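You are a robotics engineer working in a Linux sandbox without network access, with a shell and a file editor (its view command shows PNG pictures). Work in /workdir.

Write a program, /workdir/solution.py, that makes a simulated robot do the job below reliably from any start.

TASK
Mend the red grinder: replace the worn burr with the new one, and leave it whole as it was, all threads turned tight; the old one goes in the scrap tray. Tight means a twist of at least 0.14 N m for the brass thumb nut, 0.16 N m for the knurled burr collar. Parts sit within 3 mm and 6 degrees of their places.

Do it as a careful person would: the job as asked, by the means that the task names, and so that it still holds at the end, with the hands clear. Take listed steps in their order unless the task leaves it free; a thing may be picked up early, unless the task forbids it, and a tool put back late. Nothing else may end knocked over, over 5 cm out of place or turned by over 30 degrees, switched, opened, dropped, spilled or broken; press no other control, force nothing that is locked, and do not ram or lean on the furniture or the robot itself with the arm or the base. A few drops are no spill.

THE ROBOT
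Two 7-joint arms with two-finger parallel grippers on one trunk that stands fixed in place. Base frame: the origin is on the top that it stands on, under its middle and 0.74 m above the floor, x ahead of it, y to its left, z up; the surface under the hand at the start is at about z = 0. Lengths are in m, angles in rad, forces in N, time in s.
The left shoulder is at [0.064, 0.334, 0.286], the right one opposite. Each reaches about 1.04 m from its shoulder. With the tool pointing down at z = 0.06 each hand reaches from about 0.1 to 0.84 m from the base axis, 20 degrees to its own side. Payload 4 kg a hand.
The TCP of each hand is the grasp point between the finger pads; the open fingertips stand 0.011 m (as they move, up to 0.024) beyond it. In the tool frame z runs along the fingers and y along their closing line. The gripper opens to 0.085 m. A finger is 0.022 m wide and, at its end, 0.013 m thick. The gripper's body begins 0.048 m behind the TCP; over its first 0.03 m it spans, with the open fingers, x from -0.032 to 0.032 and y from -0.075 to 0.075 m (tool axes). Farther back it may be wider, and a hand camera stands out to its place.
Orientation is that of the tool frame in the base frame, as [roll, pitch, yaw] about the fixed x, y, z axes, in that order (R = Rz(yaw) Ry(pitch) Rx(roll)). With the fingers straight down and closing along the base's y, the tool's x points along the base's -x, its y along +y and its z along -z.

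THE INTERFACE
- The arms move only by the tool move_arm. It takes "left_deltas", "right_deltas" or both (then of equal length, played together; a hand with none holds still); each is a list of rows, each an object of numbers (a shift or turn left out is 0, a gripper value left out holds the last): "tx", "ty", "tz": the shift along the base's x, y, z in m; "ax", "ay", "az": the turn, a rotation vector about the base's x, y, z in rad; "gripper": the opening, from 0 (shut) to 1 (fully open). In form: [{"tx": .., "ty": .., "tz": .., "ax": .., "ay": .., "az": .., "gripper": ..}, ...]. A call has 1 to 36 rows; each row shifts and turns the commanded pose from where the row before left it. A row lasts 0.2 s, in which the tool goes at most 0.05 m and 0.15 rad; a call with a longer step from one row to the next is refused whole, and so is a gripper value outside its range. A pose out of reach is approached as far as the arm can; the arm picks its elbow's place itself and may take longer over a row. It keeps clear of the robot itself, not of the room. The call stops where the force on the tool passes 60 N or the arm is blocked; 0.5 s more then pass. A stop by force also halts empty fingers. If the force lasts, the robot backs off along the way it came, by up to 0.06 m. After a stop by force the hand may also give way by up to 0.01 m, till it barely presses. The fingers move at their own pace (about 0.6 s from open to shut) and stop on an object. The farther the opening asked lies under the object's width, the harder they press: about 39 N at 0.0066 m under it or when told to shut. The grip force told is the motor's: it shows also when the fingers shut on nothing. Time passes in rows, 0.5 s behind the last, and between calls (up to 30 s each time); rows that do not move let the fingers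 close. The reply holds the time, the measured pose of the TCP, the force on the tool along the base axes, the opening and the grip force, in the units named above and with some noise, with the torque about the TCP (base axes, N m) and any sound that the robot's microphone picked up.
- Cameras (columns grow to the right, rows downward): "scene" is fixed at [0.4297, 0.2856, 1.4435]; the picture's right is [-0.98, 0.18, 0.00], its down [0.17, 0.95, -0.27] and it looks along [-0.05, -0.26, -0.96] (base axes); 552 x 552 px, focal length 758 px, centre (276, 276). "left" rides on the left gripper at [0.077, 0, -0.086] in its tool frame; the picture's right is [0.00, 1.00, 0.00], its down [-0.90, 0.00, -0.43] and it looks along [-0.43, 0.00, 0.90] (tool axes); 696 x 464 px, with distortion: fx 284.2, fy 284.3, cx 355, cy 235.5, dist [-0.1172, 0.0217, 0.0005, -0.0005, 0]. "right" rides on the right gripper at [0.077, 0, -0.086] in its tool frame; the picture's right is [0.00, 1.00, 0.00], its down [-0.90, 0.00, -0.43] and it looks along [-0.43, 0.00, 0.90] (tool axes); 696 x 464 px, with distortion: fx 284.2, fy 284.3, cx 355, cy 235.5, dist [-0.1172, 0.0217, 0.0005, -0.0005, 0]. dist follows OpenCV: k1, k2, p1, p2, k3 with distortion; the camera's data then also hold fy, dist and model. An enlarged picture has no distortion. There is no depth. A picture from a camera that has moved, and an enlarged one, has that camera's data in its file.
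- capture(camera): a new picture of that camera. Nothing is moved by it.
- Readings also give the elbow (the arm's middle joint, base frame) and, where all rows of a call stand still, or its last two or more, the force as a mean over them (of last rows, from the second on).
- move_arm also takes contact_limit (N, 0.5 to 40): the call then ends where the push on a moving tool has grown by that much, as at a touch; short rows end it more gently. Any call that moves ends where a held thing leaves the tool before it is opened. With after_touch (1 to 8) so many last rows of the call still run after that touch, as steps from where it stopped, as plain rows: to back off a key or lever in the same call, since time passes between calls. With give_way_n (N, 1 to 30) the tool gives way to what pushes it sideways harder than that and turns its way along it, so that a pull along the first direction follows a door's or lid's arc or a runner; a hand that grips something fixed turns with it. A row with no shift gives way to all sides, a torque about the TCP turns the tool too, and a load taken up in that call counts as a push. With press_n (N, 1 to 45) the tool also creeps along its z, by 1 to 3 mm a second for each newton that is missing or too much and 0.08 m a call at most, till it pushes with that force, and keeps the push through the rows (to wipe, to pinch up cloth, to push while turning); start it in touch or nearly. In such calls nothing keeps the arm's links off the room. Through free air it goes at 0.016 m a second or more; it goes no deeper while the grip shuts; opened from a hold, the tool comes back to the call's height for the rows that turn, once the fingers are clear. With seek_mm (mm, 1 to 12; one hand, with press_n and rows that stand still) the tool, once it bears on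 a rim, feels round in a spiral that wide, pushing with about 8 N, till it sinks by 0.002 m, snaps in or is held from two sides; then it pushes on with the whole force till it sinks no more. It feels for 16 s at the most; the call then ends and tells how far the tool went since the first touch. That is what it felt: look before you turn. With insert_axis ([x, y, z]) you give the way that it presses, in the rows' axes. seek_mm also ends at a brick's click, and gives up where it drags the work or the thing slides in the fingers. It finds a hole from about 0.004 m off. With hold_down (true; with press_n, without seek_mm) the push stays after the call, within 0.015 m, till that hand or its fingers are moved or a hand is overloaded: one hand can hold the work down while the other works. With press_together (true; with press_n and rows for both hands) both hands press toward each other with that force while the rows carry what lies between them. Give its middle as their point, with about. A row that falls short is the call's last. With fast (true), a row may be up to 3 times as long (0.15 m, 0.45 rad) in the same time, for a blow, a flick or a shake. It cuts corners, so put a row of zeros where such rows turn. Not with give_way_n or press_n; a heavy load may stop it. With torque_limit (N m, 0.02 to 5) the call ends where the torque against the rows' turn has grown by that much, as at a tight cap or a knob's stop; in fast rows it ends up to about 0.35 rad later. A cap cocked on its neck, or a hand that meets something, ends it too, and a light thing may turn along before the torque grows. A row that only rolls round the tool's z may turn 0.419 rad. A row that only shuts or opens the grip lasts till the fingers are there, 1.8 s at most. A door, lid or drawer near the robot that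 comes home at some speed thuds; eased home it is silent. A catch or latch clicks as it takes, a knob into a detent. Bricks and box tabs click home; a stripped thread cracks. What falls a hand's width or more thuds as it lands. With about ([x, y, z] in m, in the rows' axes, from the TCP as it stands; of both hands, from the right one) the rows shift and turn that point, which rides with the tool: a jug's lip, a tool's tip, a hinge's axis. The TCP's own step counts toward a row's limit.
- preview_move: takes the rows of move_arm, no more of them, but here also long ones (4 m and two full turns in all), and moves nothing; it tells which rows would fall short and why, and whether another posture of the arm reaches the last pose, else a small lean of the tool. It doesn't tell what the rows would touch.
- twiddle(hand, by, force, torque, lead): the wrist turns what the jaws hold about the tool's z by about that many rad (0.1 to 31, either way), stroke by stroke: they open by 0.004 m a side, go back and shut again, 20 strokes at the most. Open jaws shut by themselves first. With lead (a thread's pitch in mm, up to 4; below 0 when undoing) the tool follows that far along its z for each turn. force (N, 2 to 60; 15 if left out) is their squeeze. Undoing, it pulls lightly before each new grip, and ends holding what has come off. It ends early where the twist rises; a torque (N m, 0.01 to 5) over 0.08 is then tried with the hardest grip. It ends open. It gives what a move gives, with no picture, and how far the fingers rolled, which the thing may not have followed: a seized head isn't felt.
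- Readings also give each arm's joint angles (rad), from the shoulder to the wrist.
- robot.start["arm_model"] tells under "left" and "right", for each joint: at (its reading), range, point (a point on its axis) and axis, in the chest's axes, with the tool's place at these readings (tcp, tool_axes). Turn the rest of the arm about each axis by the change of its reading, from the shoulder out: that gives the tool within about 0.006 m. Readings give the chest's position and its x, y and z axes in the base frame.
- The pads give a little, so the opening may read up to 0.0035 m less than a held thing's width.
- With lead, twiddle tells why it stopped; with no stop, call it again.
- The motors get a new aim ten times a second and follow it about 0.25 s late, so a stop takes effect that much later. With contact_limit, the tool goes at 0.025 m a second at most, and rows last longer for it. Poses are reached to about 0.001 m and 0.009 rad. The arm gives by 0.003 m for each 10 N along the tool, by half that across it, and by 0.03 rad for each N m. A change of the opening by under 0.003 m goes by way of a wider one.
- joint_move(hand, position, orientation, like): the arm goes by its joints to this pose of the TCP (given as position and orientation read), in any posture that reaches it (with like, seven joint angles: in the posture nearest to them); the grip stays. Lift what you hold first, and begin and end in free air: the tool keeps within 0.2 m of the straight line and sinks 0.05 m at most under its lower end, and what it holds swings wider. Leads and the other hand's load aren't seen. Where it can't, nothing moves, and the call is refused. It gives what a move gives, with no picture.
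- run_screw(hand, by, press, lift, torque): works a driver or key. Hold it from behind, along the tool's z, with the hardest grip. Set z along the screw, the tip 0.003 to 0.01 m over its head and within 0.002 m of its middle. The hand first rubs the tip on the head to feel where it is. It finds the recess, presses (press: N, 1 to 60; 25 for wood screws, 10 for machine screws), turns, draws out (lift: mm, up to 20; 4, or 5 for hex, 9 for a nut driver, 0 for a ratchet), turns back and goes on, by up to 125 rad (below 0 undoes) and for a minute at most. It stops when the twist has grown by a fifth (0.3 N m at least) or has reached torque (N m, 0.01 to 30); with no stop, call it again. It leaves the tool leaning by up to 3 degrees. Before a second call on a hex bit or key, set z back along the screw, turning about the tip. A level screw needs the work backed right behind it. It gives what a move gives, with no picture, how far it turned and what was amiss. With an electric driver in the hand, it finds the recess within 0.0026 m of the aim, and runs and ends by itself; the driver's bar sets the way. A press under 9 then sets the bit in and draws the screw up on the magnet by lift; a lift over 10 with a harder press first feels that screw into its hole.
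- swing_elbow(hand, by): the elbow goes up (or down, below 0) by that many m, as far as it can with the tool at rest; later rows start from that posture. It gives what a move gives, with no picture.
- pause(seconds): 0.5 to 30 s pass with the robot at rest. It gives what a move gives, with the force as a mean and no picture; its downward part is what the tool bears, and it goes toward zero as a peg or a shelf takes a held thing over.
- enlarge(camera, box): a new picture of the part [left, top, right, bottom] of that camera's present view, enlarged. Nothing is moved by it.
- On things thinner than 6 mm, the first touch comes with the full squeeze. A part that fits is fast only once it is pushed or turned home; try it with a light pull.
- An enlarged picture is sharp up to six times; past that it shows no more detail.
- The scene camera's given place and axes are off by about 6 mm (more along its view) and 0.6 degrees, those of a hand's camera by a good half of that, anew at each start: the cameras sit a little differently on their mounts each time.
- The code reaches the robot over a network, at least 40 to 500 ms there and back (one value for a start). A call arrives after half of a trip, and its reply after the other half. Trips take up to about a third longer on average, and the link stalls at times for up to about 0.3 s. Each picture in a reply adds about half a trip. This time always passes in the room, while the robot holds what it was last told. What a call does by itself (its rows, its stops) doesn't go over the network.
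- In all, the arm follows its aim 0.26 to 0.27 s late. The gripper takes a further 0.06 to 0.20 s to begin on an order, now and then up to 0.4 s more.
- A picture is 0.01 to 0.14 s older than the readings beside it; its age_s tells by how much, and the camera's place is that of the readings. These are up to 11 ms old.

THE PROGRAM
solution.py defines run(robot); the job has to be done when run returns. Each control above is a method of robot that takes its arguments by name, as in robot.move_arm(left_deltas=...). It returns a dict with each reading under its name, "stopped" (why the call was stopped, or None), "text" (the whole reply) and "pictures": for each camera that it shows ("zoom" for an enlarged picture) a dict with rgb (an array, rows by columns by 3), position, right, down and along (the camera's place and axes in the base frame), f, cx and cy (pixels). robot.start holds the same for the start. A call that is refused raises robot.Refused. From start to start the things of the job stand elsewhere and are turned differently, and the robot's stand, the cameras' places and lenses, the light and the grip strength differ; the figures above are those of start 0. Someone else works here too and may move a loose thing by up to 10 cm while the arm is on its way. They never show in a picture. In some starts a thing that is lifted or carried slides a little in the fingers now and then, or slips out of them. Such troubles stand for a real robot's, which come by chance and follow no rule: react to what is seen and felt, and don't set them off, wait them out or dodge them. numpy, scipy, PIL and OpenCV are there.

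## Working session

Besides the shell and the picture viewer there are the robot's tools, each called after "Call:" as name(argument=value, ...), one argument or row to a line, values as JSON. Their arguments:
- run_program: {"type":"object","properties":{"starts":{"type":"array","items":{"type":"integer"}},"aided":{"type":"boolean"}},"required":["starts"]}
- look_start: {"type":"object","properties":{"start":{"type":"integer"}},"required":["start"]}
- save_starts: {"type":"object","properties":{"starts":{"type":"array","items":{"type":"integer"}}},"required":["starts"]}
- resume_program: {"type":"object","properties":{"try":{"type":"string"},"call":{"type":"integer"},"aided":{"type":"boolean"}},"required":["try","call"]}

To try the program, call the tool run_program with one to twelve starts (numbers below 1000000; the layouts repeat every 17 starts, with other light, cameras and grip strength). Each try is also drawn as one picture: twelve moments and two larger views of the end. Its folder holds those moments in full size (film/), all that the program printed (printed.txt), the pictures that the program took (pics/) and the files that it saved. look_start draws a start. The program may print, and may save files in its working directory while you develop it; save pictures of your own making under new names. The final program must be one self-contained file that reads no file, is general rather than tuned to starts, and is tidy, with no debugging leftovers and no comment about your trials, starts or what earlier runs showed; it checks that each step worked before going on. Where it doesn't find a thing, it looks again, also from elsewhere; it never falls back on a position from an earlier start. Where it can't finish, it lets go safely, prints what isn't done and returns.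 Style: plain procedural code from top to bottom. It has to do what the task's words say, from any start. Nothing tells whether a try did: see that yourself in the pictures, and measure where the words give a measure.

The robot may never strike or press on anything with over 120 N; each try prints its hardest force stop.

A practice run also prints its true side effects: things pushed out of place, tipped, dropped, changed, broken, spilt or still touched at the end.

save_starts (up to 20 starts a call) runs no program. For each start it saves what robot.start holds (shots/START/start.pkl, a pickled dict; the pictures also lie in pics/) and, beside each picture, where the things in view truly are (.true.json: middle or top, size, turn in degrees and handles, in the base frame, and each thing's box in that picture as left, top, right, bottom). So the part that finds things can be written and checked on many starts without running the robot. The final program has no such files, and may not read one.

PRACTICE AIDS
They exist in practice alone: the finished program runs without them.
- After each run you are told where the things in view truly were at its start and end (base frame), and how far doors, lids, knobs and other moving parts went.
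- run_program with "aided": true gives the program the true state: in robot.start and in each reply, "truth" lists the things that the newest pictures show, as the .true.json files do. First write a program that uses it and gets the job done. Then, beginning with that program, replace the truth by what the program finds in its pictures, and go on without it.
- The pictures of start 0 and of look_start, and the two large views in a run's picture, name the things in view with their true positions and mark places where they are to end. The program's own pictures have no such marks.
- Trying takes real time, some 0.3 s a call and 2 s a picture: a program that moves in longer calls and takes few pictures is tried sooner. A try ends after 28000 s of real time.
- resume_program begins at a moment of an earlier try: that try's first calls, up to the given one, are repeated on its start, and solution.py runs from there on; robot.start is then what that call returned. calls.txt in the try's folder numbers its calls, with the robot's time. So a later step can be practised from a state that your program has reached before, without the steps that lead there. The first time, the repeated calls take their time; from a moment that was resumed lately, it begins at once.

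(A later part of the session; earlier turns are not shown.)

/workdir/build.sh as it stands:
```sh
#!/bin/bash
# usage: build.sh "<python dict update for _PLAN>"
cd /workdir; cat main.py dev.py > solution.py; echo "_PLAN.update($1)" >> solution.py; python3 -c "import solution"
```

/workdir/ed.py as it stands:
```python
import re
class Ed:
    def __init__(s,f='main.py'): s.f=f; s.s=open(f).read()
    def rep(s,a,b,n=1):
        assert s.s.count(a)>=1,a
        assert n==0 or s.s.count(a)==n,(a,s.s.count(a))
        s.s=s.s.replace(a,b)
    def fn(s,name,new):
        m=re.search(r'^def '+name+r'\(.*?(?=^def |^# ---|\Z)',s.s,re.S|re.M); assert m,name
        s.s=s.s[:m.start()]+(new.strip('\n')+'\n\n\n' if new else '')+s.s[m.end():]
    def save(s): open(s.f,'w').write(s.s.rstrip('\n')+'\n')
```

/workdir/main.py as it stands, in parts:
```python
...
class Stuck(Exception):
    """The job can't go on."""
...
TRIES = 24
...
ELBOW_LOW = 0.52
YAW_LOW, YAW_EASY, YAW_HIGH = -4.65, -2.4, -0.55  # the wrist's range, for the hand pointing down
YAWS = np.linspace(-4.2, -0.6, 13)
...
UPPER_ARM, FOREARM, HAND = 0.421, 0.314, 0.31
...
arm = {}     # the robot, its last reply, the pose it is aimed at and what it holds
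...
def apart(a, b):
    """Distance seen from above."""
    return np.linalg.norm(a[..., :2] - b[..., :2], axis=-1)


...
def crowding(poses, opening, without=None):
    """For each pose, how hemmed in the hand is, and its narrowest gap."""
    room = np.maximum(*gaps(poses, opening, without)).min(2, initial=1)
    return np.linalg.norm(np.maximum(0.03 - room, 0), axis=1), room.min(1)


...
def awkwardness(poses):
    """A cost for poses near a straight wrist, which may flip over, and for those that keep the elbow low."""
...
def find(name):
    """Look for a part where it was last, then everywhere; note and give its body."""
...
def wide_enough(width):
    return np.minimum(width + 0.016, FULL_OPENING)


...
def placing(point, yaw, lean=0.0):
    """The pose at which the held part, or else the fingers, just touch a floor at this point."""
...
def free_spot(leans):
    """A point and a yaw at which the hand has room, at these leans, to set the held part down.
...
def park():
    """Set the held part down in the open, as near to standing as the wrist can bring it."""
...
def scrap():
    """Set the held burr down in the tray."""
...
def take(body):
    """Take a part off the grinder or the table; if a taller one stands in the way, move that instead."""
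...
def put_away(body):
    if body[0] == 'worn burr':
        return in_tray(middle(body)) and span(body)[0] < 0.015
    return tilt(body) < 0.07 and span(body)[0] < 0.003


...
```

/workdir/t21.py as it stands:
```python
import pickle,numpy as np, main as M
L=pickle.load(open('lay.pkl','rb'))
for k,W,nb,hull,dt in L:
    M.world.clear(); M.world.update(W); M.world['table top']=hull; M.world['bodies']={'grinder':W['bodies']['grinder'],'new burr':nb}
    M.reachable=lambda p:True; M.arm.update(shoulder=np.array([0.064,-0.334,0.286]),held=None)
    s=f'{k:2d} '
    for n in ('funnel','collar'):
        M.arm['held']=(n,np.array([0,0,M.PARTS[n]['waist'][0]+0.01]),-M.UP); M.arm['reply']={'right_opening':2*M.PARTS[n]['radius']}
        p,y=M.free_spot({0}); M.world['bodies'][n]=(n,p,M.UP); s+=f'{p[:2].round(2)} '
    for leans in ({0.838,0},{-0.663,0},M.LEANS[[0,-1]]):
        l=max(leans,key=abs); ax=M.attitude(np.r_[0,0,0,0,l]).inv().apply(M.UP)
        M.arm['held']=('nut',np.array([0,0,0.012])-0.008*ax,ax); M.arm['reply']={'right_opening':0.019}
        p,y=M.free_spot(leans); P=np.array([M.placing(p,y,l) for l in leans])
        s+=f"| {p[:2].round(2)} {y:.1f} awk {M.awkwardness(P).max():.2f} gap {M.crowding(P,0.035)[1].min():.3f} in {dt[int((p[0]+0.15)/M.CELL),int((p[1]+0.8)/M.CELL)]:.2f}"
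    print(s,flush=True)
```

```bash
cd /workdir && kill -- -$(cat /tmp/bash_jobs.1000/85fe9f080be8/pid); sleep 1; ps aux | grep -c "t21"; python3 - <<'E'
from ed import Ed
e=Ed()
a=e.s.index("    best = np.argsort(-merit)[:60 * len(leans) ** 2]"); b=e.s.index("        if all(apart(spot, other) > 0.05")
e.s=e.s[:a]+"""    best = np.argsort(-merit)[:200]
    spots, cost = spots[best], 0.002 * np.abs(YAWS - YAW_EASY) - merit[best, None]
    for lean in leans:
        poses = np.array([placing(np.zeros(3), yaw, lean) for yaw in YAWS])
        for i, shift in enumerate(np.pad(spots, ((0, 0), (0, 2)))):
            hemmed, gap = crowding(poses + shift, wide_enough(arm['reply']['right_opening']))
            cost[i] += hemmed + 10 * np.maximum(0.015 - gap, 0) + awkwardness(poses + shift)
    refused = []
    for i in np.argsort(cost, axis=None):
        spot, yaw = spots[i // len(YAWS)], YAWS[i % len(YAWS)]
"""+e.s[b:]
e.save()
E
time timeout 500 python3 t21.py
```

```text
1
 0 [ 0.49 -0.3 ] [ 0.23 -0.08] | [ 0.65 -0.36] -4.2 awk 0.01 gap 0.021 in 0.19| [ 0.43 -0.  ] -0.9 awk 0.00 gap 0.030 in 0.09| [0.39 0.04] -3.6 awk 0.02 gap 0.016 in 0.09
 1 [ 0.57 -0.28] [ 0.33 -0.24] | [0.39 0.02] -3.6 awk 0.00 gap 0.016 in 0.15| [ 0.25 -0.14] -1.2 awk 0.03 gap 0.024 in 0.33| [0.43 0.06] -3.6 awk 0.05 gap 0.023 in 0.10
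 2 [ 0.41 -0.36] [ 0.53 -0.28] | [ 0.41 -0.04] -3.6 awk 0.00 gap 0.032 in 0.13| [ 0.23 -0.04] -2.1 awk 0.00 gap 0.033 in 0.26| [ 0.39 -0.04] -3.6 awk 0.00 gap 0.025 in 0.15
 3 [ 0.53 -0.42] [ 0.65 -0.34] | [ 0.27 -0.16] -4.2 awk 0.03 gap 0.019 in 0.31| [ 0.33 -0.14] -1.5 awk 0.00 gap 0.024 in 0.26| [ 0.51 -0.1 ] -3.9 awk 0.03 gap 0.023 in 0.11
 4 [ 0.31 -0.16] [ 0.53 -0.34] | [ 0.37 -0.26] -0.6 awk 0.01 gap 0.013 in 0.32| [ 0.33 -0.06] -0.9 awk 0.00 gap 0.015 in 0.25| [ 0.67 -0.32] -1.5 awk 0.11 gap 0.030 in 0.20
 5 [ 0.59 -0.4 ] [ 0.31 -0.24] | [ 0.45 -0.1 ] -3.9 awk 0.00 gap 0.027 in 0.15| [ 0.39 -0.16] -1.8 awk 0.00 gap 0.024 in 0.23| [ 0.41 -0.02] -3.9 awk 0.01 gap 0.029 in 0.12
 6 [ 0.41 -0.24] [ 0.51 -0.16] | [ 0.29 -0.26] -4.2 awk 0.05 gap 0.020 in 0.33| [ 0.49 -0.32] -4.2 awk 0.00 gap 0.038 in 0.27| [ 0.19 -0.2 ] -3.3 awk 0.05 gap 0.019 in 0.30
 7 [ 0.43 -0.28] [ 0.27 -0.02] | [ 0.53 -0.2 ] -4.2 awk 0.00 gap 0.022 in 0.11| [ 0.53 -0.2 ] -1.2 awk 0.00 gap 0.025 in 0.11| [ 0.53 -0.2 ] -4.2 awk 0.01 gap 0.023 in 0.11
 8 [ 0.53 -0.36] [ 0.31 -0.2 ] | [0.19 0.08] -3.6 awk 0.02 gap 0.035 in 0.20| [ 0.41 -0.08] -0.6 awk 0.00 gap 0.019 in 0.16| [0.19 0.08] -3.6 awk 0.02 gap 0.011 in 0.20
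10 [ 0.49 -0.3 ] [ 0.29 -0.14] | [ 0.63 -0.22] -1.8 awk 0.02 gap 0.032 in 0.11| [ 0.33 -0.02] -1.2 awk 0.00 gap 0.019 in 0.17| [ 0.61 -0.4 ] -1.5 awk 0.09 gap 0.032 in 0.24
11 [ 0.43 -0.32] [ 0.19 -0.06] | [ 0.53 -0.22] -4.2 awk 0.00 gap 0.024 in 0.12| [ 0.53 -0.24] -1.5 awk 0.00 gap 0.032 in 0.14| [ 0.53 -0.2 ] -1.5 awk 0.01 gap 0.027 in 0.11
12 [ 0.47 -0.2 ] [ 0.45 -0.06] | [-0.11  0.16] -2.4 awk 0.00 gap 0.026 in 0.18| [ 0.55 -0.34] -1.8 awk 0.01 gap 0.026 in 0.24| [0.09 0.18] -3.0 awk 0.03 gap 0.016 in 0.15
13 [ 0.49 -0.26] [ 0.55 -0.14] | [ 0.21 -0.08] -4.2 awk 0.02 gap 0.024 in 0.34| [ 0.25 -0.02] -2.7 awk 0.00 gap 0.026 in 0.28| [0.43 0.04] -3.6 awk 0.05 gap 0.019 in 0.11
14 [ 0.45 -0.18] [ 0.21 -0.14] | [ 0.19 -0.04] -4.2 awk 0.01 gap 0.027 in 0.28| [0.19 0.02] -0.9 awk 0.00 gap 0.020 in 0.24| [0.11 0.16] -3.0 awk 0.02 gap 0.015 in 0.20
15 [ 0.51 -0.42] [ 0.61 -0.34] | [ 0.59 -0.18] -3.9 awk 0.00 gap 0.024 in 0.11| [ 0.59 -0.22] -1.2 awk 0.00 gap 0.028 in 0.13| [ 0.49 -0.06] -1.2 awk 0.02 gap 0.018 in 0.09
16 [ 0.33 -0.26] [ 0.61 -0.24] | [0.45 0.04] -3.6 awk 0.01 gap 0.031 in 0.10| [ 0.21 -0.02] -1.5 awk 0.00 gap 0.016 in 0.30| [0.45 0.04] -3.6 awk 0.06 gap 0.022 in 0.10
real	2m28.363s
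user	2m17.440s
sys	0m2.665s
```

```bash
cd /workdir && python3 - <<'E'
from ed import Ed
e=Ed()
e.rep("strain += np.maximum(0.2 - np.linalg.norm(spots, axis=1), 0)","strain += np.maximum(0.2 - spots[:, 0], 0)")
e.rep("""    bend = slant - np.arctan2((fingers * outward).sum(1), -fingers[:, 2])
    return 0.2 * np.clip(0.3 - bend, 0, 0.4) + np.maximum(ELBOW_LOW - wrist[:, 2] - FOREARM * np.cos(slant), 0)
""","""    bend = slant - np.arctan2((fingers * outward).sum(1), -fingers[:, 2])
    elbow = wrist[:, 2] + FOREARM * np.cos(slant)
    return 0.2 * np.clip(0.3 - bend, 0, 0.4) + 2 * np.maximum(ELBOW_LOW - 0.02 - elbow, 0)
""")
e.save()
E
time timeout 500 python3 t21.py | cut -c1-200; ./build.sh "p=0.4,most=3,each=1,seed=5,w={'nut':1.6}"
```

```text
 0 [ 0.49 -0.3 ] [ 0.23 -0.08] | [ 0.65 -0.36] -4.2 awk 0.00 gap 0.021 in 0.19| [ 0.43 -0.  ] -0.9 awk 0.00 gap 0.030 in 0.09| [0.39 0.04] -3.6 awk 0.00 gap 0.016 in 0.09
 1 [ 0.57 -0.28] [ 0.33 -0.24] | [0.43 0.04] -3.6 awk 0.00 gap 0.033 in 0.11| [ 0.39 -0.  ] -1.2 awk 0.00 gap 0.028 in 0.17| [0.43 0.06] -3.6 awk 0.07 gap 0.023 in 0.10
 2 [ 0.41 -0.36] [ 0.53 -0.28] | [ 0.39 -0.04] -3.9 awk 0.00 gap 0.026 in 0.15| [ 0.23 -0.04] -2.1 awk 0.00 gap 0.033 in 0.26| [ 0.39 -0.04] -3.6 awk 0.00 gap 0.025 in 0.15
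 3 [ 0.53 -0.42] [ 0.65 -0.34] | [ 0.27 -0.16] -4.2 awk 0.03 gap 0.019 in 0.31| [ 0.33 -0.14] -1.5 awk 0.00 gap 0.024 in 0.26| [ 0.49 -0.1 ] -3.9 awk 0.00 gap 0.016 in 0.12
 4 [ 0.31 -0.16] [ 0.53 -0.34] | [ 0.37 -0.26] -0.6 awk 0.01 gap 0.013 in 0.32| [ 0.33 -0.06] -2.4 awk 0.00 gap 0.019 in 0.25| [0.41 0.04] -3.6 awk 0.03 gap 0.012 in 0.13
 5 [ 0.59 -0.4 ] [ 0.31 -0.24] | [ 0.45 -0.1 ] -3.9 awk 0.00 gap 0.027 in 0.15| [ 0.37 -0.14] -2.4 awk 0.00 gap 0.031 in 0.23| [ 0.43 -0.06] -3.6 awk 0.00 gap 0.024 in 0.13
 6 [ 0.41 -0.24] [ 0.51 -0.16] | [ 0.29 -0.26] -4.2 awk 0.05 gap 0.020 in 0.33| [ 0.51 -0.3 ] -4.2 awk 0.00 gap 0.041 in 0.24| [ 0.19 -0.2 ] -3.3 awk 0.04 gap 0.019 in 0.30
 7 [ 0.43 -0.28] [ 0.27 -0.02] | [ 0.53 -0.18] -4.2 awk 0.00 gap 0.024 in 0.10| [ 0.53 -0.2 ] -1.5 awk 0.00 gap 0.032 in 0.11| [ 0.53 -0.2 ] -4.2 awk 0.00 gap 0.023 in 0.11
 8 [ 0.53 -0.36] [ 0.31 -0.2 ] | [ 0.35 -0.28] -0.6 awk 0.02 gap 0.014 in 0.34| [ 0.65 -0.46] -1.5 awk 0.00 gap 0.032 in 0.25| [ 0.65 -0.26] -1.5 awk 0.12 gap 0.021 in 0.12
10 [ 0.49 -0.3 ] [ 0.29 -0.14] | [ 0.63 -0.22] -1.8 awk 0.00 gap 0.032 in 0.11| [ 0.31 -0.02] -2.7 awk 0.01 gap 0.025 in 0.19| [ 0.61 -0.3 ] -1.5 awk 0.08 gap 0.014 in 0.17
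11 [ 0.43 -0.32] [ 0.21 -0.06] | [ 0.53 -0.2 ] -1.5 awk 0.00 gap 0.027 in 0.11| [ 0.53 -0.24] -1.5 awk 0.00 gap 0.032 in 0.14| [ 0.53 -0.2 ] -1.5 awk 0.00 gap 0.027 in 0.11
12 [ 0.47 -0.2 ] [ 0.45 -0.06] | [ 0.59 -0.34] -4.2 awk 0.00 gap 0.021 in 0.22| [ 0.55 -0.34] -1.8 awk 0.00 gap 0.026 in 0.24| [ 0.59 -0.34] -4.2 awk 0.11 gap 0.021 in 0.22
13 [ 0.49 -0.26] [ 0.55 -0.14] | [ 0.21 -0.08] -4.2 awk 0.02 gap 0.024 in 0.34| [ 0.25 -0.02] -2.7 awk 0.00 gap 0.026 in 0.28| [ 0.23 -0.04] -2.7 awk 0.08 gap 0.014 in 0.30
14 [ 0.45 -0.18] [ 0.21 -0.14] | [ 0.19 -0.04] -4.2 awk 0.00 gap 0.027 in 0.28| [0.19 0.02] -0.9 awk 0.00 gap 0.020 in 0.24| [ 0.57 -0.16] -1.5 awk 0.05 gap 0.026 in 0.11
15 [ 0.51 -0.42] [ 0.61 -0.34] | [ 0.59 -0.22] -4.2 awk 0.00 gap 0.022 in 0.13| [ 0.59 -0.22] -1.2 awk 0.00 gap 0.028 in 0.13| [ 0.49 -0.06] -1.2 awk 0.00 gap 0.018 in 0.09
16 [ 0.33 -0.26] [ 0.61 -0.24] | [0.45 0.04] -3.6 awk 0.00 gap 0.031 in 0.10| [ 0.21 -0.02] -1.5 awk 0.00 gap 0.016 in 0.30| [0.43 0.06] -3.6 awk 0.07 gap 0.024 in 0.10
real	2m35.301s
user	2m24.750s
sys	0m4.566s
```

Call:
run_program(
  starts=[64,70,73,74,76,77,78,79,80,81],
  aided=true,
)

```text
start 64: the program ran to its end; ended at 1089 s after 567 calls; force stops 0; side effects: gr burr worn was dropped, not set down; picture: runs/031_start64/film.png
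truly, at the start (base frame, m): red grinder middle [0.378, -0.118, 0.093], turned 158.0 degrees; new burr middle [0.318, 0.157, 0.012], turned -38.0 degrees; bean funnel middle [0.366, -0.147, 0.223], turned 158.0 degrees; brass thumb nut middle [0.366, -0.147, 0.183], turned 158.0 degrees; knurled burr collar middle [0.366, -0.147, 0.173], turned 158.0 degrees; scrap top [0.191, 0.134, 0.004], turned 135.0 degrees; scrap tray middle [0.191, 0.134, 0.014], turned 135.0 degrees
truly, at the end (base frame, m): red grinder middle [0.374, -0.12, 0.093], turned 161.0 degrees; new burr middle [0.363, -0.15, 0.164], turned 162.0 degrees; bean funnel middle [0.364, -0.15, 0.223], turned 158.0 degrees; knurled burr collar middle [0.364, -0.15, 0.173], turned -103.0 degrees; worn burr middle [0.191, 0.136, 0.016], turned -177.0 degrees; scrap top [0.191, 0.134, 0.004], turned 135.0 degrees; scrap tray middle [0.191, 0.134, 0.014], turned 135.0 degrees
DROP nut at [0.412, -0.1513, 0.2475] call 174
The nut slipped out of the fingers.
DROP worn burr at [0.1891, 0.1348, 0.1113] call 213
The worn burr slipped out of the fingers.
DROP new burr at [0.3523, -0.0823, 0.2156] call 266
The new burr slipped out of the fingers.
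The grinder is mended, and the worn burr is in the scrap tray.
 564 1084.0  > withdraw
 567 1089.2  END minelbow 0.4925 wall 1636 mount [-2.007, 3.034, -7.052, 1.184, 2.39, -0.054] bias [0.673, -0.443, 0.0] [76.706, -0.004, -86.255] heading 69.0

start 70: the program ran to its end; ended at 1098 s after 639 calls; force stops 0; side effects: gr burr worn was dropped, not set down; picture: runs/031_start70/film.png
truly, at the start (base frame, m): red grinder middle [0.344, -0.179, 0.093], turned 85.0 degrees; new burr middle [0.262, 0.192, 0.012], turned 51.0 degrees; bean funnel middle [0.313, -0.176, 0.223], turned 85.0 degrees; brass thumb nut middle [0.313, -0.176, 0.183], turned 85.0 degrees; knurled burr collar middle [0.313, -0.176, 0.173], turned 85.0 degrees; scrap top [0.12, 0.134, 0.004], turned 135.0 degrees
truly, at the end (base frame, m): red grinder middle [0.344, -0.179, 0.093], turned 85.0 degrees; new burr middle [0.313, -0.176, 0.164], turned 50.0 degrees; bean funnel middle [0.313, -0.175, 0.223], turned -135.0 degrees; knurled burr collar middle [0.312, -0.176, 0.173], turned 22.0 degrees; worn burr middle [0.119, 0.137, 0.016], turned 124.0 degrees; scrap top [0.12, 0.134, 0.004], turned 135.0 degrees; scrap tray middle [0.12, 0.134, 0.014], turned 135.0 degrees
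DROP collar at [0.451, -0.2291, 0.1581] call 89
The collar slipped out of the fingers.
DROP worn burr at [0.1207, 0.1354, 0.1502] call 227
The worn burr slipped out of the fingers.
DROP funnel at [0.3586, -0.258, 0.2588] call 430
The funnel slipped out of the fingers.
The grinder is mended, and the worn burr is in the scrap tray.
 636 1093.0  > withdraw
 639 1098.0  END minelbow 0.4233 wall 1634 mount [-1.216, 1.523, -1.891, 4.209, -6.072, -9.317] bias [-0.09, -0.792, 0.0] [76.811, -0.074, -86.107] heading 357.0

start 73: the program ran to its end; ended at 650 s after 264 calls; force stops 0; side effects: gr collar on the floor; picture: runs/031_start73/film.png
truly, at the start (base frame, m): red grinder middle [0.499, -0.257, 0.093], turned 131.0 degrees; new burr middle [0.291, -0.078, 0.012], turned 137.0 degrees; bean funnel middle [0.476, -0.278, 0.223], turned 131.0 degrees; brass thumb nut middle [0.476, -0.278, 0.183], turned 131.0 degrees; knurled burr collar middle [0.476, -0.278, 0.173], turned 131.0 degrees; scrap top [0.191, 0.064, 0.004], turned 135.0 degrees; leaflet middle [0.363, -0.545, 0.133], turned 141.0 degrees
truly, at the end (base frame, m): red grinder middle [0.499, -0.257, 0.093], turned 131.0 degrees; new burr middle [0.291, -0.078, 0.012], turned 137.0 degrees; bean funnel middle [0.294, -0.204, 0.028], turned 149.0 degrees; brass thumb nut middle [0.475, -0.278, 0.183], turned 131.0 degrees; knurled burr collar middle [0.141, -0.724, -0.71], turned -101.0 degrees; worn burr middle [0.475, -0.278, 0.164], turned 131.0 degrees; scrap top [0.191, 0.064, 0.004], turned 135.0 degrees; scrap tray middle [0.191, 0.064, 0.014], turned 135.0 degrees
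DROP funnel at [0.5431, -0.359, 0.2372] call 48
The funnel slipped out of the fingers.
DROP collar at [0.5519, -0.3719, 0.1691] call 149
The collar slipped out of the fingers.
Stopped: the collar was not found. Not done: take off the collar, take off the nut, take off the worn burr, fit the new burr, fit the nut, fit the collar, fit the funnel, check the worn burr
 263  639.0  > withdraw
 264  649.4  END minelbow 0.4981 wall 977 mount [1.913, 5.175, -0.013, -4.831, -0.175, 2.57] bias [0.153, -0.678, 0.0] [77.648, 0.043, -85.606] heading 42.0

start 74: the program ran to its end; ended at 992 s after 560 calls; force stops 0; side effects: gr burr worn was dropped, not set down; picture: runs/031_start74/film.png
truly, at the start (base frame, m): red grinder middle [0.366, -0.065, 0.093], turned 133.0 degrees; new burr middle [0.261, 0.046, 0.012], turned 61.0 degrees; bean funnel middle [0.343, -0.087, 0.223], turned 133.0 degrees; brass thumb nut middle [0.343, -0.087, 0.183], turned 133.0 degrees; knurled burr collar middle [0.343, -0.087, 0.173], turned 133.0 degrees; scrap top [0.18, 0.15, 0.004], turned -136.0 degrees; scrap tray middle [0.18, 0.15, 0.014], turned -136.0 degrees
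truly, at the end (base frame, m): red grinder middle [0.365, -0.066, 0.093], turned 133.0 degrees; new burr middle [0.342, -0.088, 0.164], turned 35.0 degrees; bean funnel middle [0.341, -0.087, 0.223], turned 132.0 degrees; knurled burr collar middle [0.342, -0.087, 0.173], turned -4.0 degrees; worn burr middle [0.178, 0.15, 0.016], turned 53.0 degrees; scrap top [0.179, 0.15, 0.004], turned -136.0 degrees; scrap tray middle [0.179, 0.15, 0.014], turned -136.0 degrees
DROP worn burr at [0.1792, 0.1501, 0.1876] call 191
The worn burr slipped out of the fingers.
DROP new burr at [0.2973, -0.0108, 0.2093] call 249
The new burr slipped out of the fingers.
DROP nut at [0.448, -0.1398, 0.1502] call 372
The nut slipped out of the fingers.
The grinder is mended, and the worn burr is in the scrap tray.
 557  987.2  > withdraw
 560  991.7  END minelbow 0.5248 wall 1554 mount [-0.578, 1.839, 5.412, -2.522, 0.068, 10.545] bias [-0.573, 0.734, 0.0] [76.88, -0.021, -86.141] heading 45.0

start 76: the program ran to its end; ended at 877 s after 471 calls; force stops 0; side effects: gr burr worn was dropped, not set down; picture: runs/031_start76/film.png
truly, at the start (base frame, m): red grinder middle [0.514, -0.182, 0.093], turned 122.0 degrees; new burr middle [0.407, 0.082, 0.012], turned 104.0 degrees; bean funnel middle [0.487, -0.198, 0.223], turned 122.0 degrees; brass thumb nut middle [0.487, -0.198, 0.183], turned 122.0 degrees; knurled burr collar middle [0.487, -0.198, 0.173], turned 122.0 degrees; scrap top [0.296, -0.004, 0.004], turned -120.0 degrees; scrap tray middle [0.296, -0.004, 0.014], turned -120.0 degrees; leaflet middle [0.381, -0.556, 0.133], turned 145.0 degrees
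truly, at the end (base frame, m): red grinder middle [0.513, -0.182, 0.093], turned 122.0 degrees; new burr middle [0.486, -0.199, 0.164], turned 104.0 degrees; bean funnel middle [0.486, -0.2, 0.223], turned 121.0 degrees; brass thumb nut middle [0.486, -0.199, 0.183], turned -47.0 degrees; knurled burr collar middle [0.486, -0.199, 0.173], turned -89.0 degrees; worn burr middle [0.294, -0.002, 0.016], turned 40.0 degrees; scrap top [0.296, -0.004, 0.004], turned -120.0 degrees; scrap tray middle [0.296, -0.004, 0.014], turned -120.0 degrees
DROP nut at [0.3983, -0.308, 0.1213] call 165
The nut slipped out of the fingers.
DROP worn burr at [0.2931, -0.0012, 0.1871] call 217
The worn burr slipped out of the fingers.
DROP collar at [0.3854, -0.201, 0.2407] call 374
The collar slipped out of the fingers.
The grinder is mended, and the worn burr is in the scrap tray.
 468  871.9  > withdraw
 471  876.5  END minelbow 0.5024 wall 1390 mount [-0.946, 0.416, 2.585, 2.86, 3.68, 1.211] bias [0.072, 0.89, 0.0] [76.897, 0.211, -85.985] heading 33.0

start 77: the program ran to its end; ended at 1023 s after 479 calls; force stops 0; side effects: none; picture: runs/031_start77/film.png
truly, at the start (base frame, m): red grinder middle [0.358, -0.2, 0.093], turned 122.0 degrees; new burr middle [0.324, -0.052, 0.012], turned -19.0 degrees; bean funnel middle [0.332, -0.216, 0.223], turned 122.0 degrees; brass thumb nut middle [0.332, -0.216, 0.183], turned 122.0 degrees; knurled burr collar middle [0.332, -0.216, 0.173], turned 122.0 degrees; scrap top [0.212, 0.156, 0.004], turned 138.0 degrees
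truly, at the end (base frame, m): red grinder middle [0.358, -0.2, 0.093], turned 122.0 degrees; new burr middle [0.331, -0.216, 0.164], turned -54.0 degrees; bean funnel middle [0.33, -0.217, 0.223], turned -152.0 degrees; knurled burr collar middle [0.331, -0.217, 0.173], turned -15.0 degrees; worn burr middle [0.215, 0.152, 0.018], turned 93.0 degrees; scrap top [0.212, 0.156, 0.004], turned 138.0 degrees; scrap tray middle [0.212, 0.156, 0.014], turned 138.0 degrees
DROP funnel at [0.387, -0.2591, 0.2987] call 47
The funnel slipped out of the fingers.
DROP nut at [0.5305, -0.2194, 0.1018] call 202
The nut slipped out of the fingers.
DROP worn burr at [0.2588, 0.0001, 0.2009] call 253
The worn burr slipped out of the fingers.
The grinder is mended, and the worn burr is in the scrap tray.
 476 1016.5  > withdraw
 479 1022.8  END minelbow 0.4391 wall 1524 mount [1.864, 1.692, -1.547, 1.895, 5.603, -5.743] bias [0.729, -0.745, 0.0] [76.703, -0.137, -86.117] heading 33.0

start 78: the program ran to its end; ended at 1160 s after 590 calls; force stops 0; side effects: gr burr worn was dropped, not set down; picture: runs/031_start78/film.png
truly, at the start (base frame, m): red grinder middle [0.486, -0.117, 0.093], turned 108.0 degrees; new burr middle [0.339, 0.123, 0.012], turned 30.0 degrees; bean funnel middle [0.456, -0.127, 0.223], turned 108.0 degrees; brass thumb nut middle [0.456, -0.127, 0.183], turned 108.0 degrees; knurled burr collar middle [0.456, -0.127, 0.173], turned 108.0 degrees; scrap top [0.191, 0.064, 0.004], turned 135.0 degrees; scrap tray middle [0.191, 0.064, 0.014], turned 135.0 degrees; leaflet middle [0.356, -0.521, 0.133], turned 116.0 degrees
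truly, at the end (base frame, m): red grinder middle [0.486, -0.118, 0.093], turned 108.0 degrees; new burr middle [0.456, -0.128, 0.164], turned 29.0 degrees; bean funnel middle [0.455, -0.127, 0.223], turned 109.0 degrees; brass thumb nut middle [0.456, -0.128, 0.183], turned 8.0 degrees; knurled burr collar middle [0.456, -0.128, 0.173], turned -34.0 degrees; worn burr middle [0.207, 0.084, 0.018], turned 80.0 degrees; scrap top [0.189, 0.064, 0.004], turned 136.0 degrees; scrap tray middle [0.189, 0.064, 0.014], turned 136.0 degrees
DROP worn burr at [0.2154, 0.0464, 0.1921] call 173
The worn burr slipped out of the fingers.
DROP nut at [0.4068, -0.1012, 0.2108] call 310
The nut slipped out of the fingers.
The grinder is mended, and the worn burr is in the scrap tray.
 587 1153.9  > withdraw
 590 1160.2  END minelbow 0.448 wall 1697 mount [3.707, -1.131, -1.155, 9.323, 5.489, -1.377] bias [-0.088, 0.765, 0.0] [76.77, 0.095, -86.181] heading 18.0

start 79: the program ran to its end; ended at 1430 s after 742 calls; force stops 0; side effects: none; picture: runs/031_start79/film.png
truly, at the start (base frame, m): red grinder middle [0.344, -0.183, 0.093], turned 114.0 degrees; new burr middle [0.132, 0.176, 0.012], turned -8.0 degrees; bean funnel middle [0.316, -0.196, 0.223], turned 114.0 degrees; brass thumb nut middle [0.316, -0.196, 0.183], turned 114.0 degrees; knurled burr collar middle [0.316, -0.196, 0.173], turned 114.0 degrees; scrap top [0.305, 0.066, 0.004], turned 177.0 degrees; scrap tray middle [0.305, 0.066, 0.014], turned 177.0 degrees
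truly, at the end (base frame, m): red grinder middle [0.344, -0.183, 0.093], turned 115.0 degrees; bean funnel middle [0.315, -0.196, 0.223], turned 115.0 degrees; knurled burr collar middle [0.316, -0.196, 0.173], turned -26.0 degrees; worn burr middle [0.303, 0.068, 0.016], turned 159.0 degrees; scrap top [0.305, 0.066, 0.004], turned 177.0 degrees; scrap tray middle [0.305, 0.066, 0.014], turned 177.0 degrees
DROP nut at [0.3537, -0.2046, 0.248] call 165
The nut slipped out of the fingers.
DROP new burr at [0.2939, -0.1472, 0.2349] call 353
The new burr slipped out of the fingers.
The grinder is mended, and the worn burr is in the scrap tray.
 739 1423.6  > withdraw
 742 1429.5  END minelbow 0.3668 wall 1959 mount [1.823, 1.438, 5.892, 2.86, -2.092, -4.084] bias [1.035, 0.139, 0.0] [76.936, -0.003, -86.156] heading 24.000000000000004

start 80: the program ran to its end; ended at 1100 s after 523 calls; force stops 0; side effects: gr burr worn on the floor; gr burr worn was dropped, not set down; picture: runs/031_start80/film.png
truly, at the start (base frame, m): red grinder middle [0.283, -0.14, 0.093], turned 114.0 degrees; new burr middle [0.323, 0.131, 0.012], turned 2.0 degrees; bean funnel middle [0.254, -0.152, 0.223], turned 114.0 degrees; brass thumb nut middle [0.254, -0.152, 0.183], turned 114.0 degrees; knurled burr collar middle [0.254, -0.152, 0.173], turned 114.0 degrees; scrap top [0.208, 0.072, 0.004], turned -156.0 degrees; leaflet middle [0.433, -0.528, 0.133], turned 125.0 degrees
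truly, at the end (base frame, m): red grinder middle [0.283, -0.14, 0.093], turned 114.0 degrees; new burr middle [0.321, 0.141, 0.012], turned 7.0 degrees; bean funnel middle [0.49, -0.215, 0.028], turned 43.0 degrees; brass thumb nut middle [0.53, -0.32, 0.008], turned 117.0 degrees; knurled burr collar middle [0.45, -0.06, 0.033], turned -131.0 degrees; scrap top [0.208, 0.072, 0.004], turned -156.0 degrees; leaflet middle [0.433, -0.528, 0.133], turned 125.0 degrees
DROP funnel at [0.3923, -0.1827, 0.1976] call 45
The funnel slipped out of the fingers.
The funnel slipped out of the fingers.
DROP nut at [0.5167, -0.3116, 0.2408] call 351
The nut slipped out of the fingers.
The worn burr slipped out of the fingers.
Stopped: the worn burr was not found. Not done: take off the worn burr, fit the new burr, fit the nut, fit the collar, fit the funnel, check the worn burr
 522 1098.6  > withdraw
 523 1099.8  END minelbow 0.4715 wall 1621 mount [2.984, -0.195, -0.003, 1.349, 0.314, -1.77] bias [0.958, 0.059, 0.0] [76.813, -0.077, -86.226] heading 24.000000000000004

start 81: the program ran to its end; ended at 1074 s after 603 calls; force stops 0; side effects: none; picture: runs/031_start81/film.png
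truly, at the start (base frame, m): red grinder middle [0.378, -0.118, 0.093], turned 158.0 degrees; new burr middle [0.318, 0.157, 0.012], turned -38.0 degrees; bean funnel middle [0.366, -0.147, 0.223], turned 158.0 degrees; brass thumb nut middle [0.366, -0.147, 0.183], turned 158.0 degrees; knurled burr collar middle [0.366, -0.147, 0.173], turned 158.0 degrees; scrap top [0.191, 0.134, 0.004], turned 135.0 degrees
truly, at the end (base frame, m): red grinder middle [0.376, -0.119, 0.093], turned 159.0 degrees; new burr middle [0.365, -0.148, 0.164], turned -39.0 degrees; bean funnel middle [0.364, -0.149, 0.223], turned -76.0 degrees; brass thumb nut middle [0.365, -0.148, 0.183], turned -122.0 degrees; knurled burr collar middle [0.365, -0.148, 0.173], turned 27.0 degrees; worn burr middle [0.188, 0.136, 0.016], turned 159.0 degrees; scrap top [0.191, 0.134, 0.004], turned 135.0 degrees; scrap tray middle [0.191, 0.134, 0.014], turned 135.0 degrees
DROP funnel at [0.4395, -0.2147, 0.2595] call 48
The funnel slipped out of the fingers.
The nut slipped out of the fingers.
DROP worn burr at [0.3479, -0.1206, 0.2565] call 366
The worn burr slipped out of the fingers.
DROP nut at [0.3915, -0.1397, 0.2578] call 428
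The nut slipped out of the fingers.
The grinder is mended, and the worn burr is in the scrap tray.
 600 1069.3  > withdraw
 603 1073.7  END minelbow 0.4866 wall 1687 mount [-0.34, -2.378, -8.231, 3.495, 4.85, 3.994] bias [0.719, -0.62, 0.0] [76.864, -0.055, -86.113] heading 69.0
```

```bash
cd /workdir && cp main_v5.py solution.py && cp main.py main_v6dev.py && for s in 64 70 74 76 78; do echo "== $s"; grep -A400 "^DROP worn" runs/031_start$s/out.txt | sed '/> fit new burr/q' | grep -E "DROP|> pick|> scrap|set_down|close_on" | sed -E 's/ +/ /g' | cut -c1-120; done; echo; grep -B8 -A3 "^The worn burr slipped" runs/031_start80/out.txt | sed -E 's/ +/ /g' | cut -c1-200; echo; grep -B4 -A2 "^DROP collar" runs/031_start73/out.txt | sed -E 's/ +/ /g' | cut -c1-160; grep -c "leant\|was blocked" runs/031*/out.txt
```

```text
== 64
DROP worn burr at [0.1891, 0.1348, 0.1113] call 213
 229 478.2 > pick <worn burr [190.9, 138.0, 4.0] t0>
 235 484.3 close_on [0.1924, 0.1367, 0.0262] F [-0.4, 0.1, -0.3] M 0.03 o 0.0503 j7 -1.454 j5 0.73 e 0.5501
 241 494.3 > scrap
 247 500.6 set_down [0.1917, 0.1363, 0.0283] F [-0.2, 0.0, 0.2] M -0.02 o 0.0332 j7 -1.166 j5 0.799 e 0.5414 stopped in 
== 70
DROP worn burr at [0.1207, 0.1354, 0.1502] call 227
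 241 479.9 > pick <worn burr [119.5, 135.6, 4.0] t0>
 247 485.9 close_on [0.1193, 0.1353, 0.0273] F [-0.5, -0.3, -1.0] M -0.03 o 0.0501 j7 -0.365 j5 -0.689 e 0.5631
 249 491.6 > scrap
 253 495.5 set_down [0.1186, 0.137, 0.0281] F [-0.4, 0.2, 0.4] M -0.02 o 0.0331 j7 -0.08 j5 -0.618 e 0.5694 stopped in r
== 74
DROP worn burr at [0.1792, 0.1501, 0.1876] call 191
 209 404.9 > pick <worn burr [189.6, 133.0, 4.2] t0>
 216 412.5 close_on [0.1883, 0.1333, 0.0267] F [1.1, 0.8, -0.1] M -0.01 o 0.0506 j7 -2.286 j5 0.262 e 0.585
 221 421.0 > scrap
 225 424.7 set_down [0.1786, 0.1501, 0.0275] F [0.6, -0.6, 0.0] M -0.01 o 0.0335 j7 -2.309 j5 0.237 e 0.5769 stopped in 
== 76
DROP worn burr at [0.2931, -0.0012, 0.1871] call 217
 243 469.2 > pick <worn burr [312.8, -23.4, 4.3] t0>
 249 476.0 close_on [0.3133, -0.0238, 0.0274] F [-0.4, 0.1, 0.4] M -0.02 o 0.0505 j7 -1.932 j5 0.627 e 0.6024
 253 483.5 > scrap
 257 487.3 set_down [0.2937, -0.002, 0.0282] F [0.5, -0.1, -0.5] M -0.03 o 0.0331 j7 -2.039 j5 0.609 e 0.6007 stopped in
== 78
DROP worn burr at [0.2154, 0.0464, 0.1921] call 173
 203 457.3 > pick <worn burr [218.2, 84.0, 23.0] t115>
 209 467.7 close_on [0.2071, 0.0847, 0.0491] F [-0.1, 0.0, 0.7] M -0.02 o 0.0492 j7 -0.49 j5 0.827 e 0.5712 stopped in r
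 216 479.6 > pick <worn burr [218.3, 84.3, 23.2] t115>
 222 487.0 close_on [0.2155, 0.084, 0.049] F [-0.1, 0.6, 0.6] M -0.02 o 0.0492 j7 -1.723 j5 0.449 e 0.6032 stopped in ro
 229 499.5 > pick <worn burr [218.3, 84.2, 22.7] t115>
 242 515.6 close_on [0.2076, 0.0718, 0.0444] F [0.7, 0.0, 1.5] M -0.02 o 0.0492 j7 -2.162 j5 2.707 e 0.5693 stopped in r
 256 539.7 > pick <worn burr [218.7, 84.8, 23.1] t115>
 264 548.9 close_on [0.2236, 0.0846, 0.0435] F [0.2, -0.1, 0.1] M 0.02 o 0.0492 j7 -0.979 j5 -0.082 e 0.5072 stopped in 

 384 742.0 > find worn burr
 386 746.7 see_axis #54 0.75 <grinder [253.7, -152.6, 0.0] t0> 0.1s
 387 746.7 examine_axis #55 0.91 <worn burr [253.7, -152.7, 151.9] t0> err [-0.3, -0.7, -0.1] t0 0.1s
 387 746.7 < find <worn burr [253.7, -152.7, 151.9] t0>
 387 746.7 > take_off <worn burr [253.7, -152.7, 151.9] t0>
 390 750.3 close_on [0.2533, -0.1528, 0.1757] F [-0.3, 0.2, -0.7] M 0.02 o 0.0498 j7 0.489 j5 -0.34 e 0.6914
 392 757.7 > scrap
 393 757.7 travel [0.2307, -0.0519, 0.2077] F [-0.6, 0.3, 0.5] M 0.01 o 0.0 j7 0.763 j5 -0.363 e 0.6799 STOPPED='stopped in row 7 (right hand): the held thing left the tool; the commanded pose is now 
The worn burr slipped out of the fingers.
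 393 760.4 > find worn burr
 396 764.1 examine_axis #56 0.26 <worn burr [253.8, -151.0, 160.3] t0> err [-117.2, -892.0, 900.3] t0 0.1s
 396 764.1 > search worn burr

 144 323.9 < unscrew True
 145 326.7 > park
 145 326.7 > free_spot {0, np.float64(-1.2246467991473532e-16)}
 147 326.7 < free_spot [[0.61, -0.44, 0.0],-2.400]
DROP collar at [0.5519, -0.3719, 0.1691] call 149
The collar slipped out of the fingers.
 150 334.9 > find collar
runs/031_start64/out.txt:0
runs/031_start70/out.txt:0
runs/031_start73/out.txt:0
runs/031_start74/out.txt:0
runs/031_start76/out.txt:0
runs/031_start77/out.txt:0
runs/031_start78/out.txt:0
runs/031_start79/out.txt:0
runs/031_start80/out.txt:0
runs/031_start81/out.txt:0
```

View /workdir/runs/031_start80/film.png

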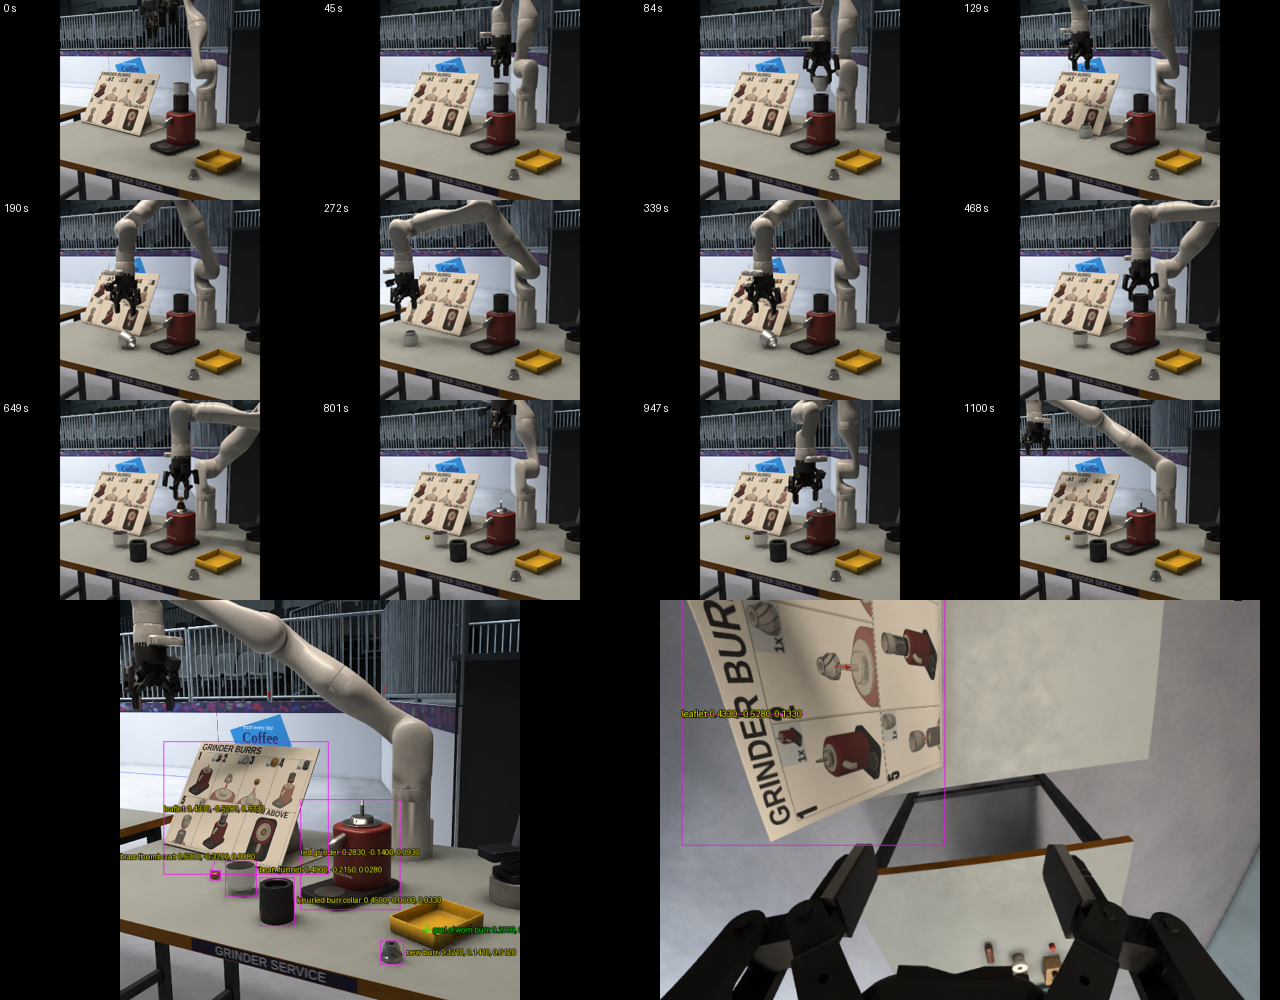

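```bash
cd /workdir && python3 - <<'E'
from ed import Ed
e=Ed()
e.fn('remove','''
def remove(name):
    """Take a part off the grinder, and see it standing on the table or, if worn, lying in the tray."""
    for _ in range(TRIES):
        try:
            body = find(name)
            if put_away(body):
                return
            take(body)
            if arm['held']:
                scrap() if name == 'worn burr' else park()
        except Slipped:
            print(f'The {name} slipped out of the fingers.')
    raise Stuck(f'the {name} could not be taken off and put away')
''')
e.rep("free_spot({lean, 0} if stands","free_spot([lean, 0] if stands")
e.rep("score > least and all(right_colour","score > least and any(right_colour")
e.save()
E
awk 'length>120' main.py; python3 -m pyflakes main.py 2>&1 | head -5; diff main_v5.py main.py; cp main.py main_v6.py; cp main.py solution.py; python3 -c "import solution"; grep -nE "open\(|truth|pickle|time\.|debug|TODO" solution.py
```

```text
python3.13: No module named pyflakes
64c64
< TRIES = 16
---
> TRIES = 24
73c73
< LEANS = np.radians([-38, -20, 0, 24, 48])
---
> LEANS = np.radians([-38, -20, 0, 24, 34, 48])
632,633c632,633
< def flip_risk(poses):
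<     """How near each pose comes to a straight wrist, where the wrist may flip over."""
---
> def awkwardness(poses):
>     """A cost for poses near a straight wrist, which may flip over, and for those that keep the elbow low."""
635c635,636
<     way = poses[:, :3] - HAND * fingers - arm['shoulder']
---
>     wrist = poses[:, :3] - HAND * fingers
>     way = wrist - arm['shoulder']
638,639c639,642
<     bend = np.arccos(-way[:, 2] / length) - corner - np.arctan2((fingers * outward).sum(1), -fingers[:, 2])
<     return np.clip(0.3 - bend, 0, 0.4)
---
>     slant = np.arccos(-way[:, 2] / length) - corner
>     bend = slant - np.arctan2((fingers * outward).sum(1), -fingers[:, 2])
>     elbow = wrist[:, 2] + FOREARM * np.cos(slant)
>     return 0.2 * np.clip(0.3 - bend, 0, 0.4) + 2 * np.maximum(ELBOW_LOW - 0.02 - elbow, 0)
699c702
<     stage = 5 if not options and any(abs(pose[4]) > 0.1 for pose in (arm['aim'], *poses)) else 36
---
>     stage = 3 if not options and any(abs(pose[4]) > 0.1 for pose in (arm['aim'], *poses)) else 36
909c912
<     world['table'] = table | known & (hull > 0)
---
>     world['table'], world['table top'] = table | known & (hull > 0), hull
968c971,972
<     return body if score > FOUND + 0.05 and any(right_colour(picture, body) for picture in pictures) else None
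---
>     least = FOUND + 0.05 if PARTS[name] is BURR else FAINT + 0.1  # the grinder's own rings look much like a burr
>     return body if score > least and any(right_colour(picture, body) for picture in pictures) else None
1142c1146
<     cost += 0.2 * flip_risk(poses)
---
>     cost += awkwardness(poses)
1204a1209
>     """Lower the held part until it touches, and let go. A low elbow may have to be raised on the way."""
1206c1211,1215
<     feel(raised(pose, -0.006), step=0.002, limit=3)
---
>     for _ in range(3):
>         feel(raised(pose, -0.006), step=0.002, limit=3)
>         if 'blocked' not in str(arm['reply']['stopped']):
>             break
>         raise_elbow()
1211c1220,1223
<     """A point of bare table off the ways to the other things, and a yaw, with room at these leans."""
---
>     """A point and a yaw at which the hand has room, at these leans, to set the held part down.
> 
>     The point is on bare table, well away from its edge and from the ways to the other things.
>     """
1213,1214c1225,1227
<     inland = cv2.distanceTransform(world['table'].astype(np.uint8), cv2.DIST_L2, 3)[::8, ::8] * CELL
<     spots, inland = CELLS[::8, ::8][inland > 0.05], inland[inland > 0.05]
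---
>     bare, inland = [cv2.distanceTransform(world[key].astype(np.uint8), cv2.DIST_L2, 3)[::8, ::8] * CELL
>                     for key in ('table', 'table top')]
>     spots, bare, inland = [values[bare > 0.05] for values in (CELLS[::8, ::8], bare, inland)]
1216c1229
<     room = np.minimum((apart(spots[:, None], things) - things[:, 2]).min(1), inland - 0.02) - PARTS[name]['radius']
---
>     room = np.minimum((apart(spots[:, None], things) - things[:, 2]).min(1), bare - 0.02) - PARTS[name]['radius']
1218,1225c1231,1239
<     strain += np.maximum(0.2 - np.linalg.norm(spots, axis=1), 0)
<     ends = [world['tray'][0]] + [body[1] for body in world['bodies'].values() if span(body)[0] < 0.1]
<     ways = unit((np.array(ends) - grinder_axis())[:, :2])
<     in_the_way = np.maximum(unit((spots - grinder_axis())[:, :2]) @ ways.T - 0.8, 0).max(1)
<     merit = np.minimum(room, 0.07) - strain - 0.1 * apart(spots, grinder_axis()) - 0.1 * in_the_way
<     best = np.argsort(-merit)[:60]
<     choices = [(spots[i], yaw) for i in best for yaw in YAWS]
<     cost = 0.002 * np.abs(np.tile(YAWS, len(best)) - YAW_EASY) - np.repeat(merit[best], len(YAWS))
---
>     strain += np.maximum(0.2 - spots[:, 0], 0)
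>     loose = [body for body in world['bodies'].values() if span(body)[0] < 0.1]
>     ways = unit((np.array([world['tray'][0], *map(middle, loose)]) - grinder_axis())[:, :2])
>     sizes = np.maximum([0, *map(girth, loose)], PARTS[name]['radius'])
>     in_the_way = (np.maximum(unit((spots - grinder_axis())[:, :2]) @ ways.T - 0.8, 0) * sizes).max(1)
>     merit = np.minimum(room, 0.07) + np.minimum(inland, 0.25) / 3
>     merit -= strain + 0.2 * apart(spots, grinder_axis()) + 7 * in_the_way
>     best = np.argsort(-merit)[:200]
>     spots, cost = spots[best], 0.002 * np.abs(YAWS - YAW_EASY) - merit[best, None]
1227,1228c1241,1244
<         poses = np.array([placing(spot, yaw, lean) for spot, yaw in choices])
<         cost += crowding(poses, wide_enough(arm['reply']['right_opening']))[0] + 0.2 * flip_risk(poses)
---
>         poses = np.array([placing(np.zeros(3), yaw, lean) for yaw in YAWS])
>         for i, shift in enumerate(np.pad(spots, ((0, 0), (0, 2)))):
>             hemmed, gap = crowding(poses + shift, wide_enough(arm['reply']['right_opening']))
>             cost[i] += hemmed + 10 * np.maximum(0.015 - gap, 0) + awkwardness(poses + shift)
1230,1231c1246,1247
<     for i in np.argsort(cost):
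<         spot, yaw = choices[i]
---
>     for i in np.argsort(cost, axis=None):
>         spot, yaw = spots[i // len(YAWS)], YAWS[i % len(YAWS)]
1245c1261
<     set_down(placing(*free_spot([lean] if stands else LEANS[[0, -1]]), lean))
---
>     set_down(placing(*free_spot([lean, 0] if stands else LEANS[[0, -1]]), lean))
1419c1435
<     part, fast = PARTS[name], False
---
>     part, fitted = PARTS[name], False
1423,1424c1439
<             seated = on_axis(body) and abs(body[1][2] - part['seat']) < 0.0028 and tilt(body) < 0.07
<             if seated and (fast or not part['thread']):
---
>             if fitted and on_axis(body) and abs(body[1][2] - part['seat']) < 0.0028 and tilt(body) < 0.07:
1427c1442
<             fast = False
---
>             fitted = False
1434c1449
<                 fast = screw_down(name)
---
>                 fitted = screw_down(name)
1436a1452
>                 fitted = True
```

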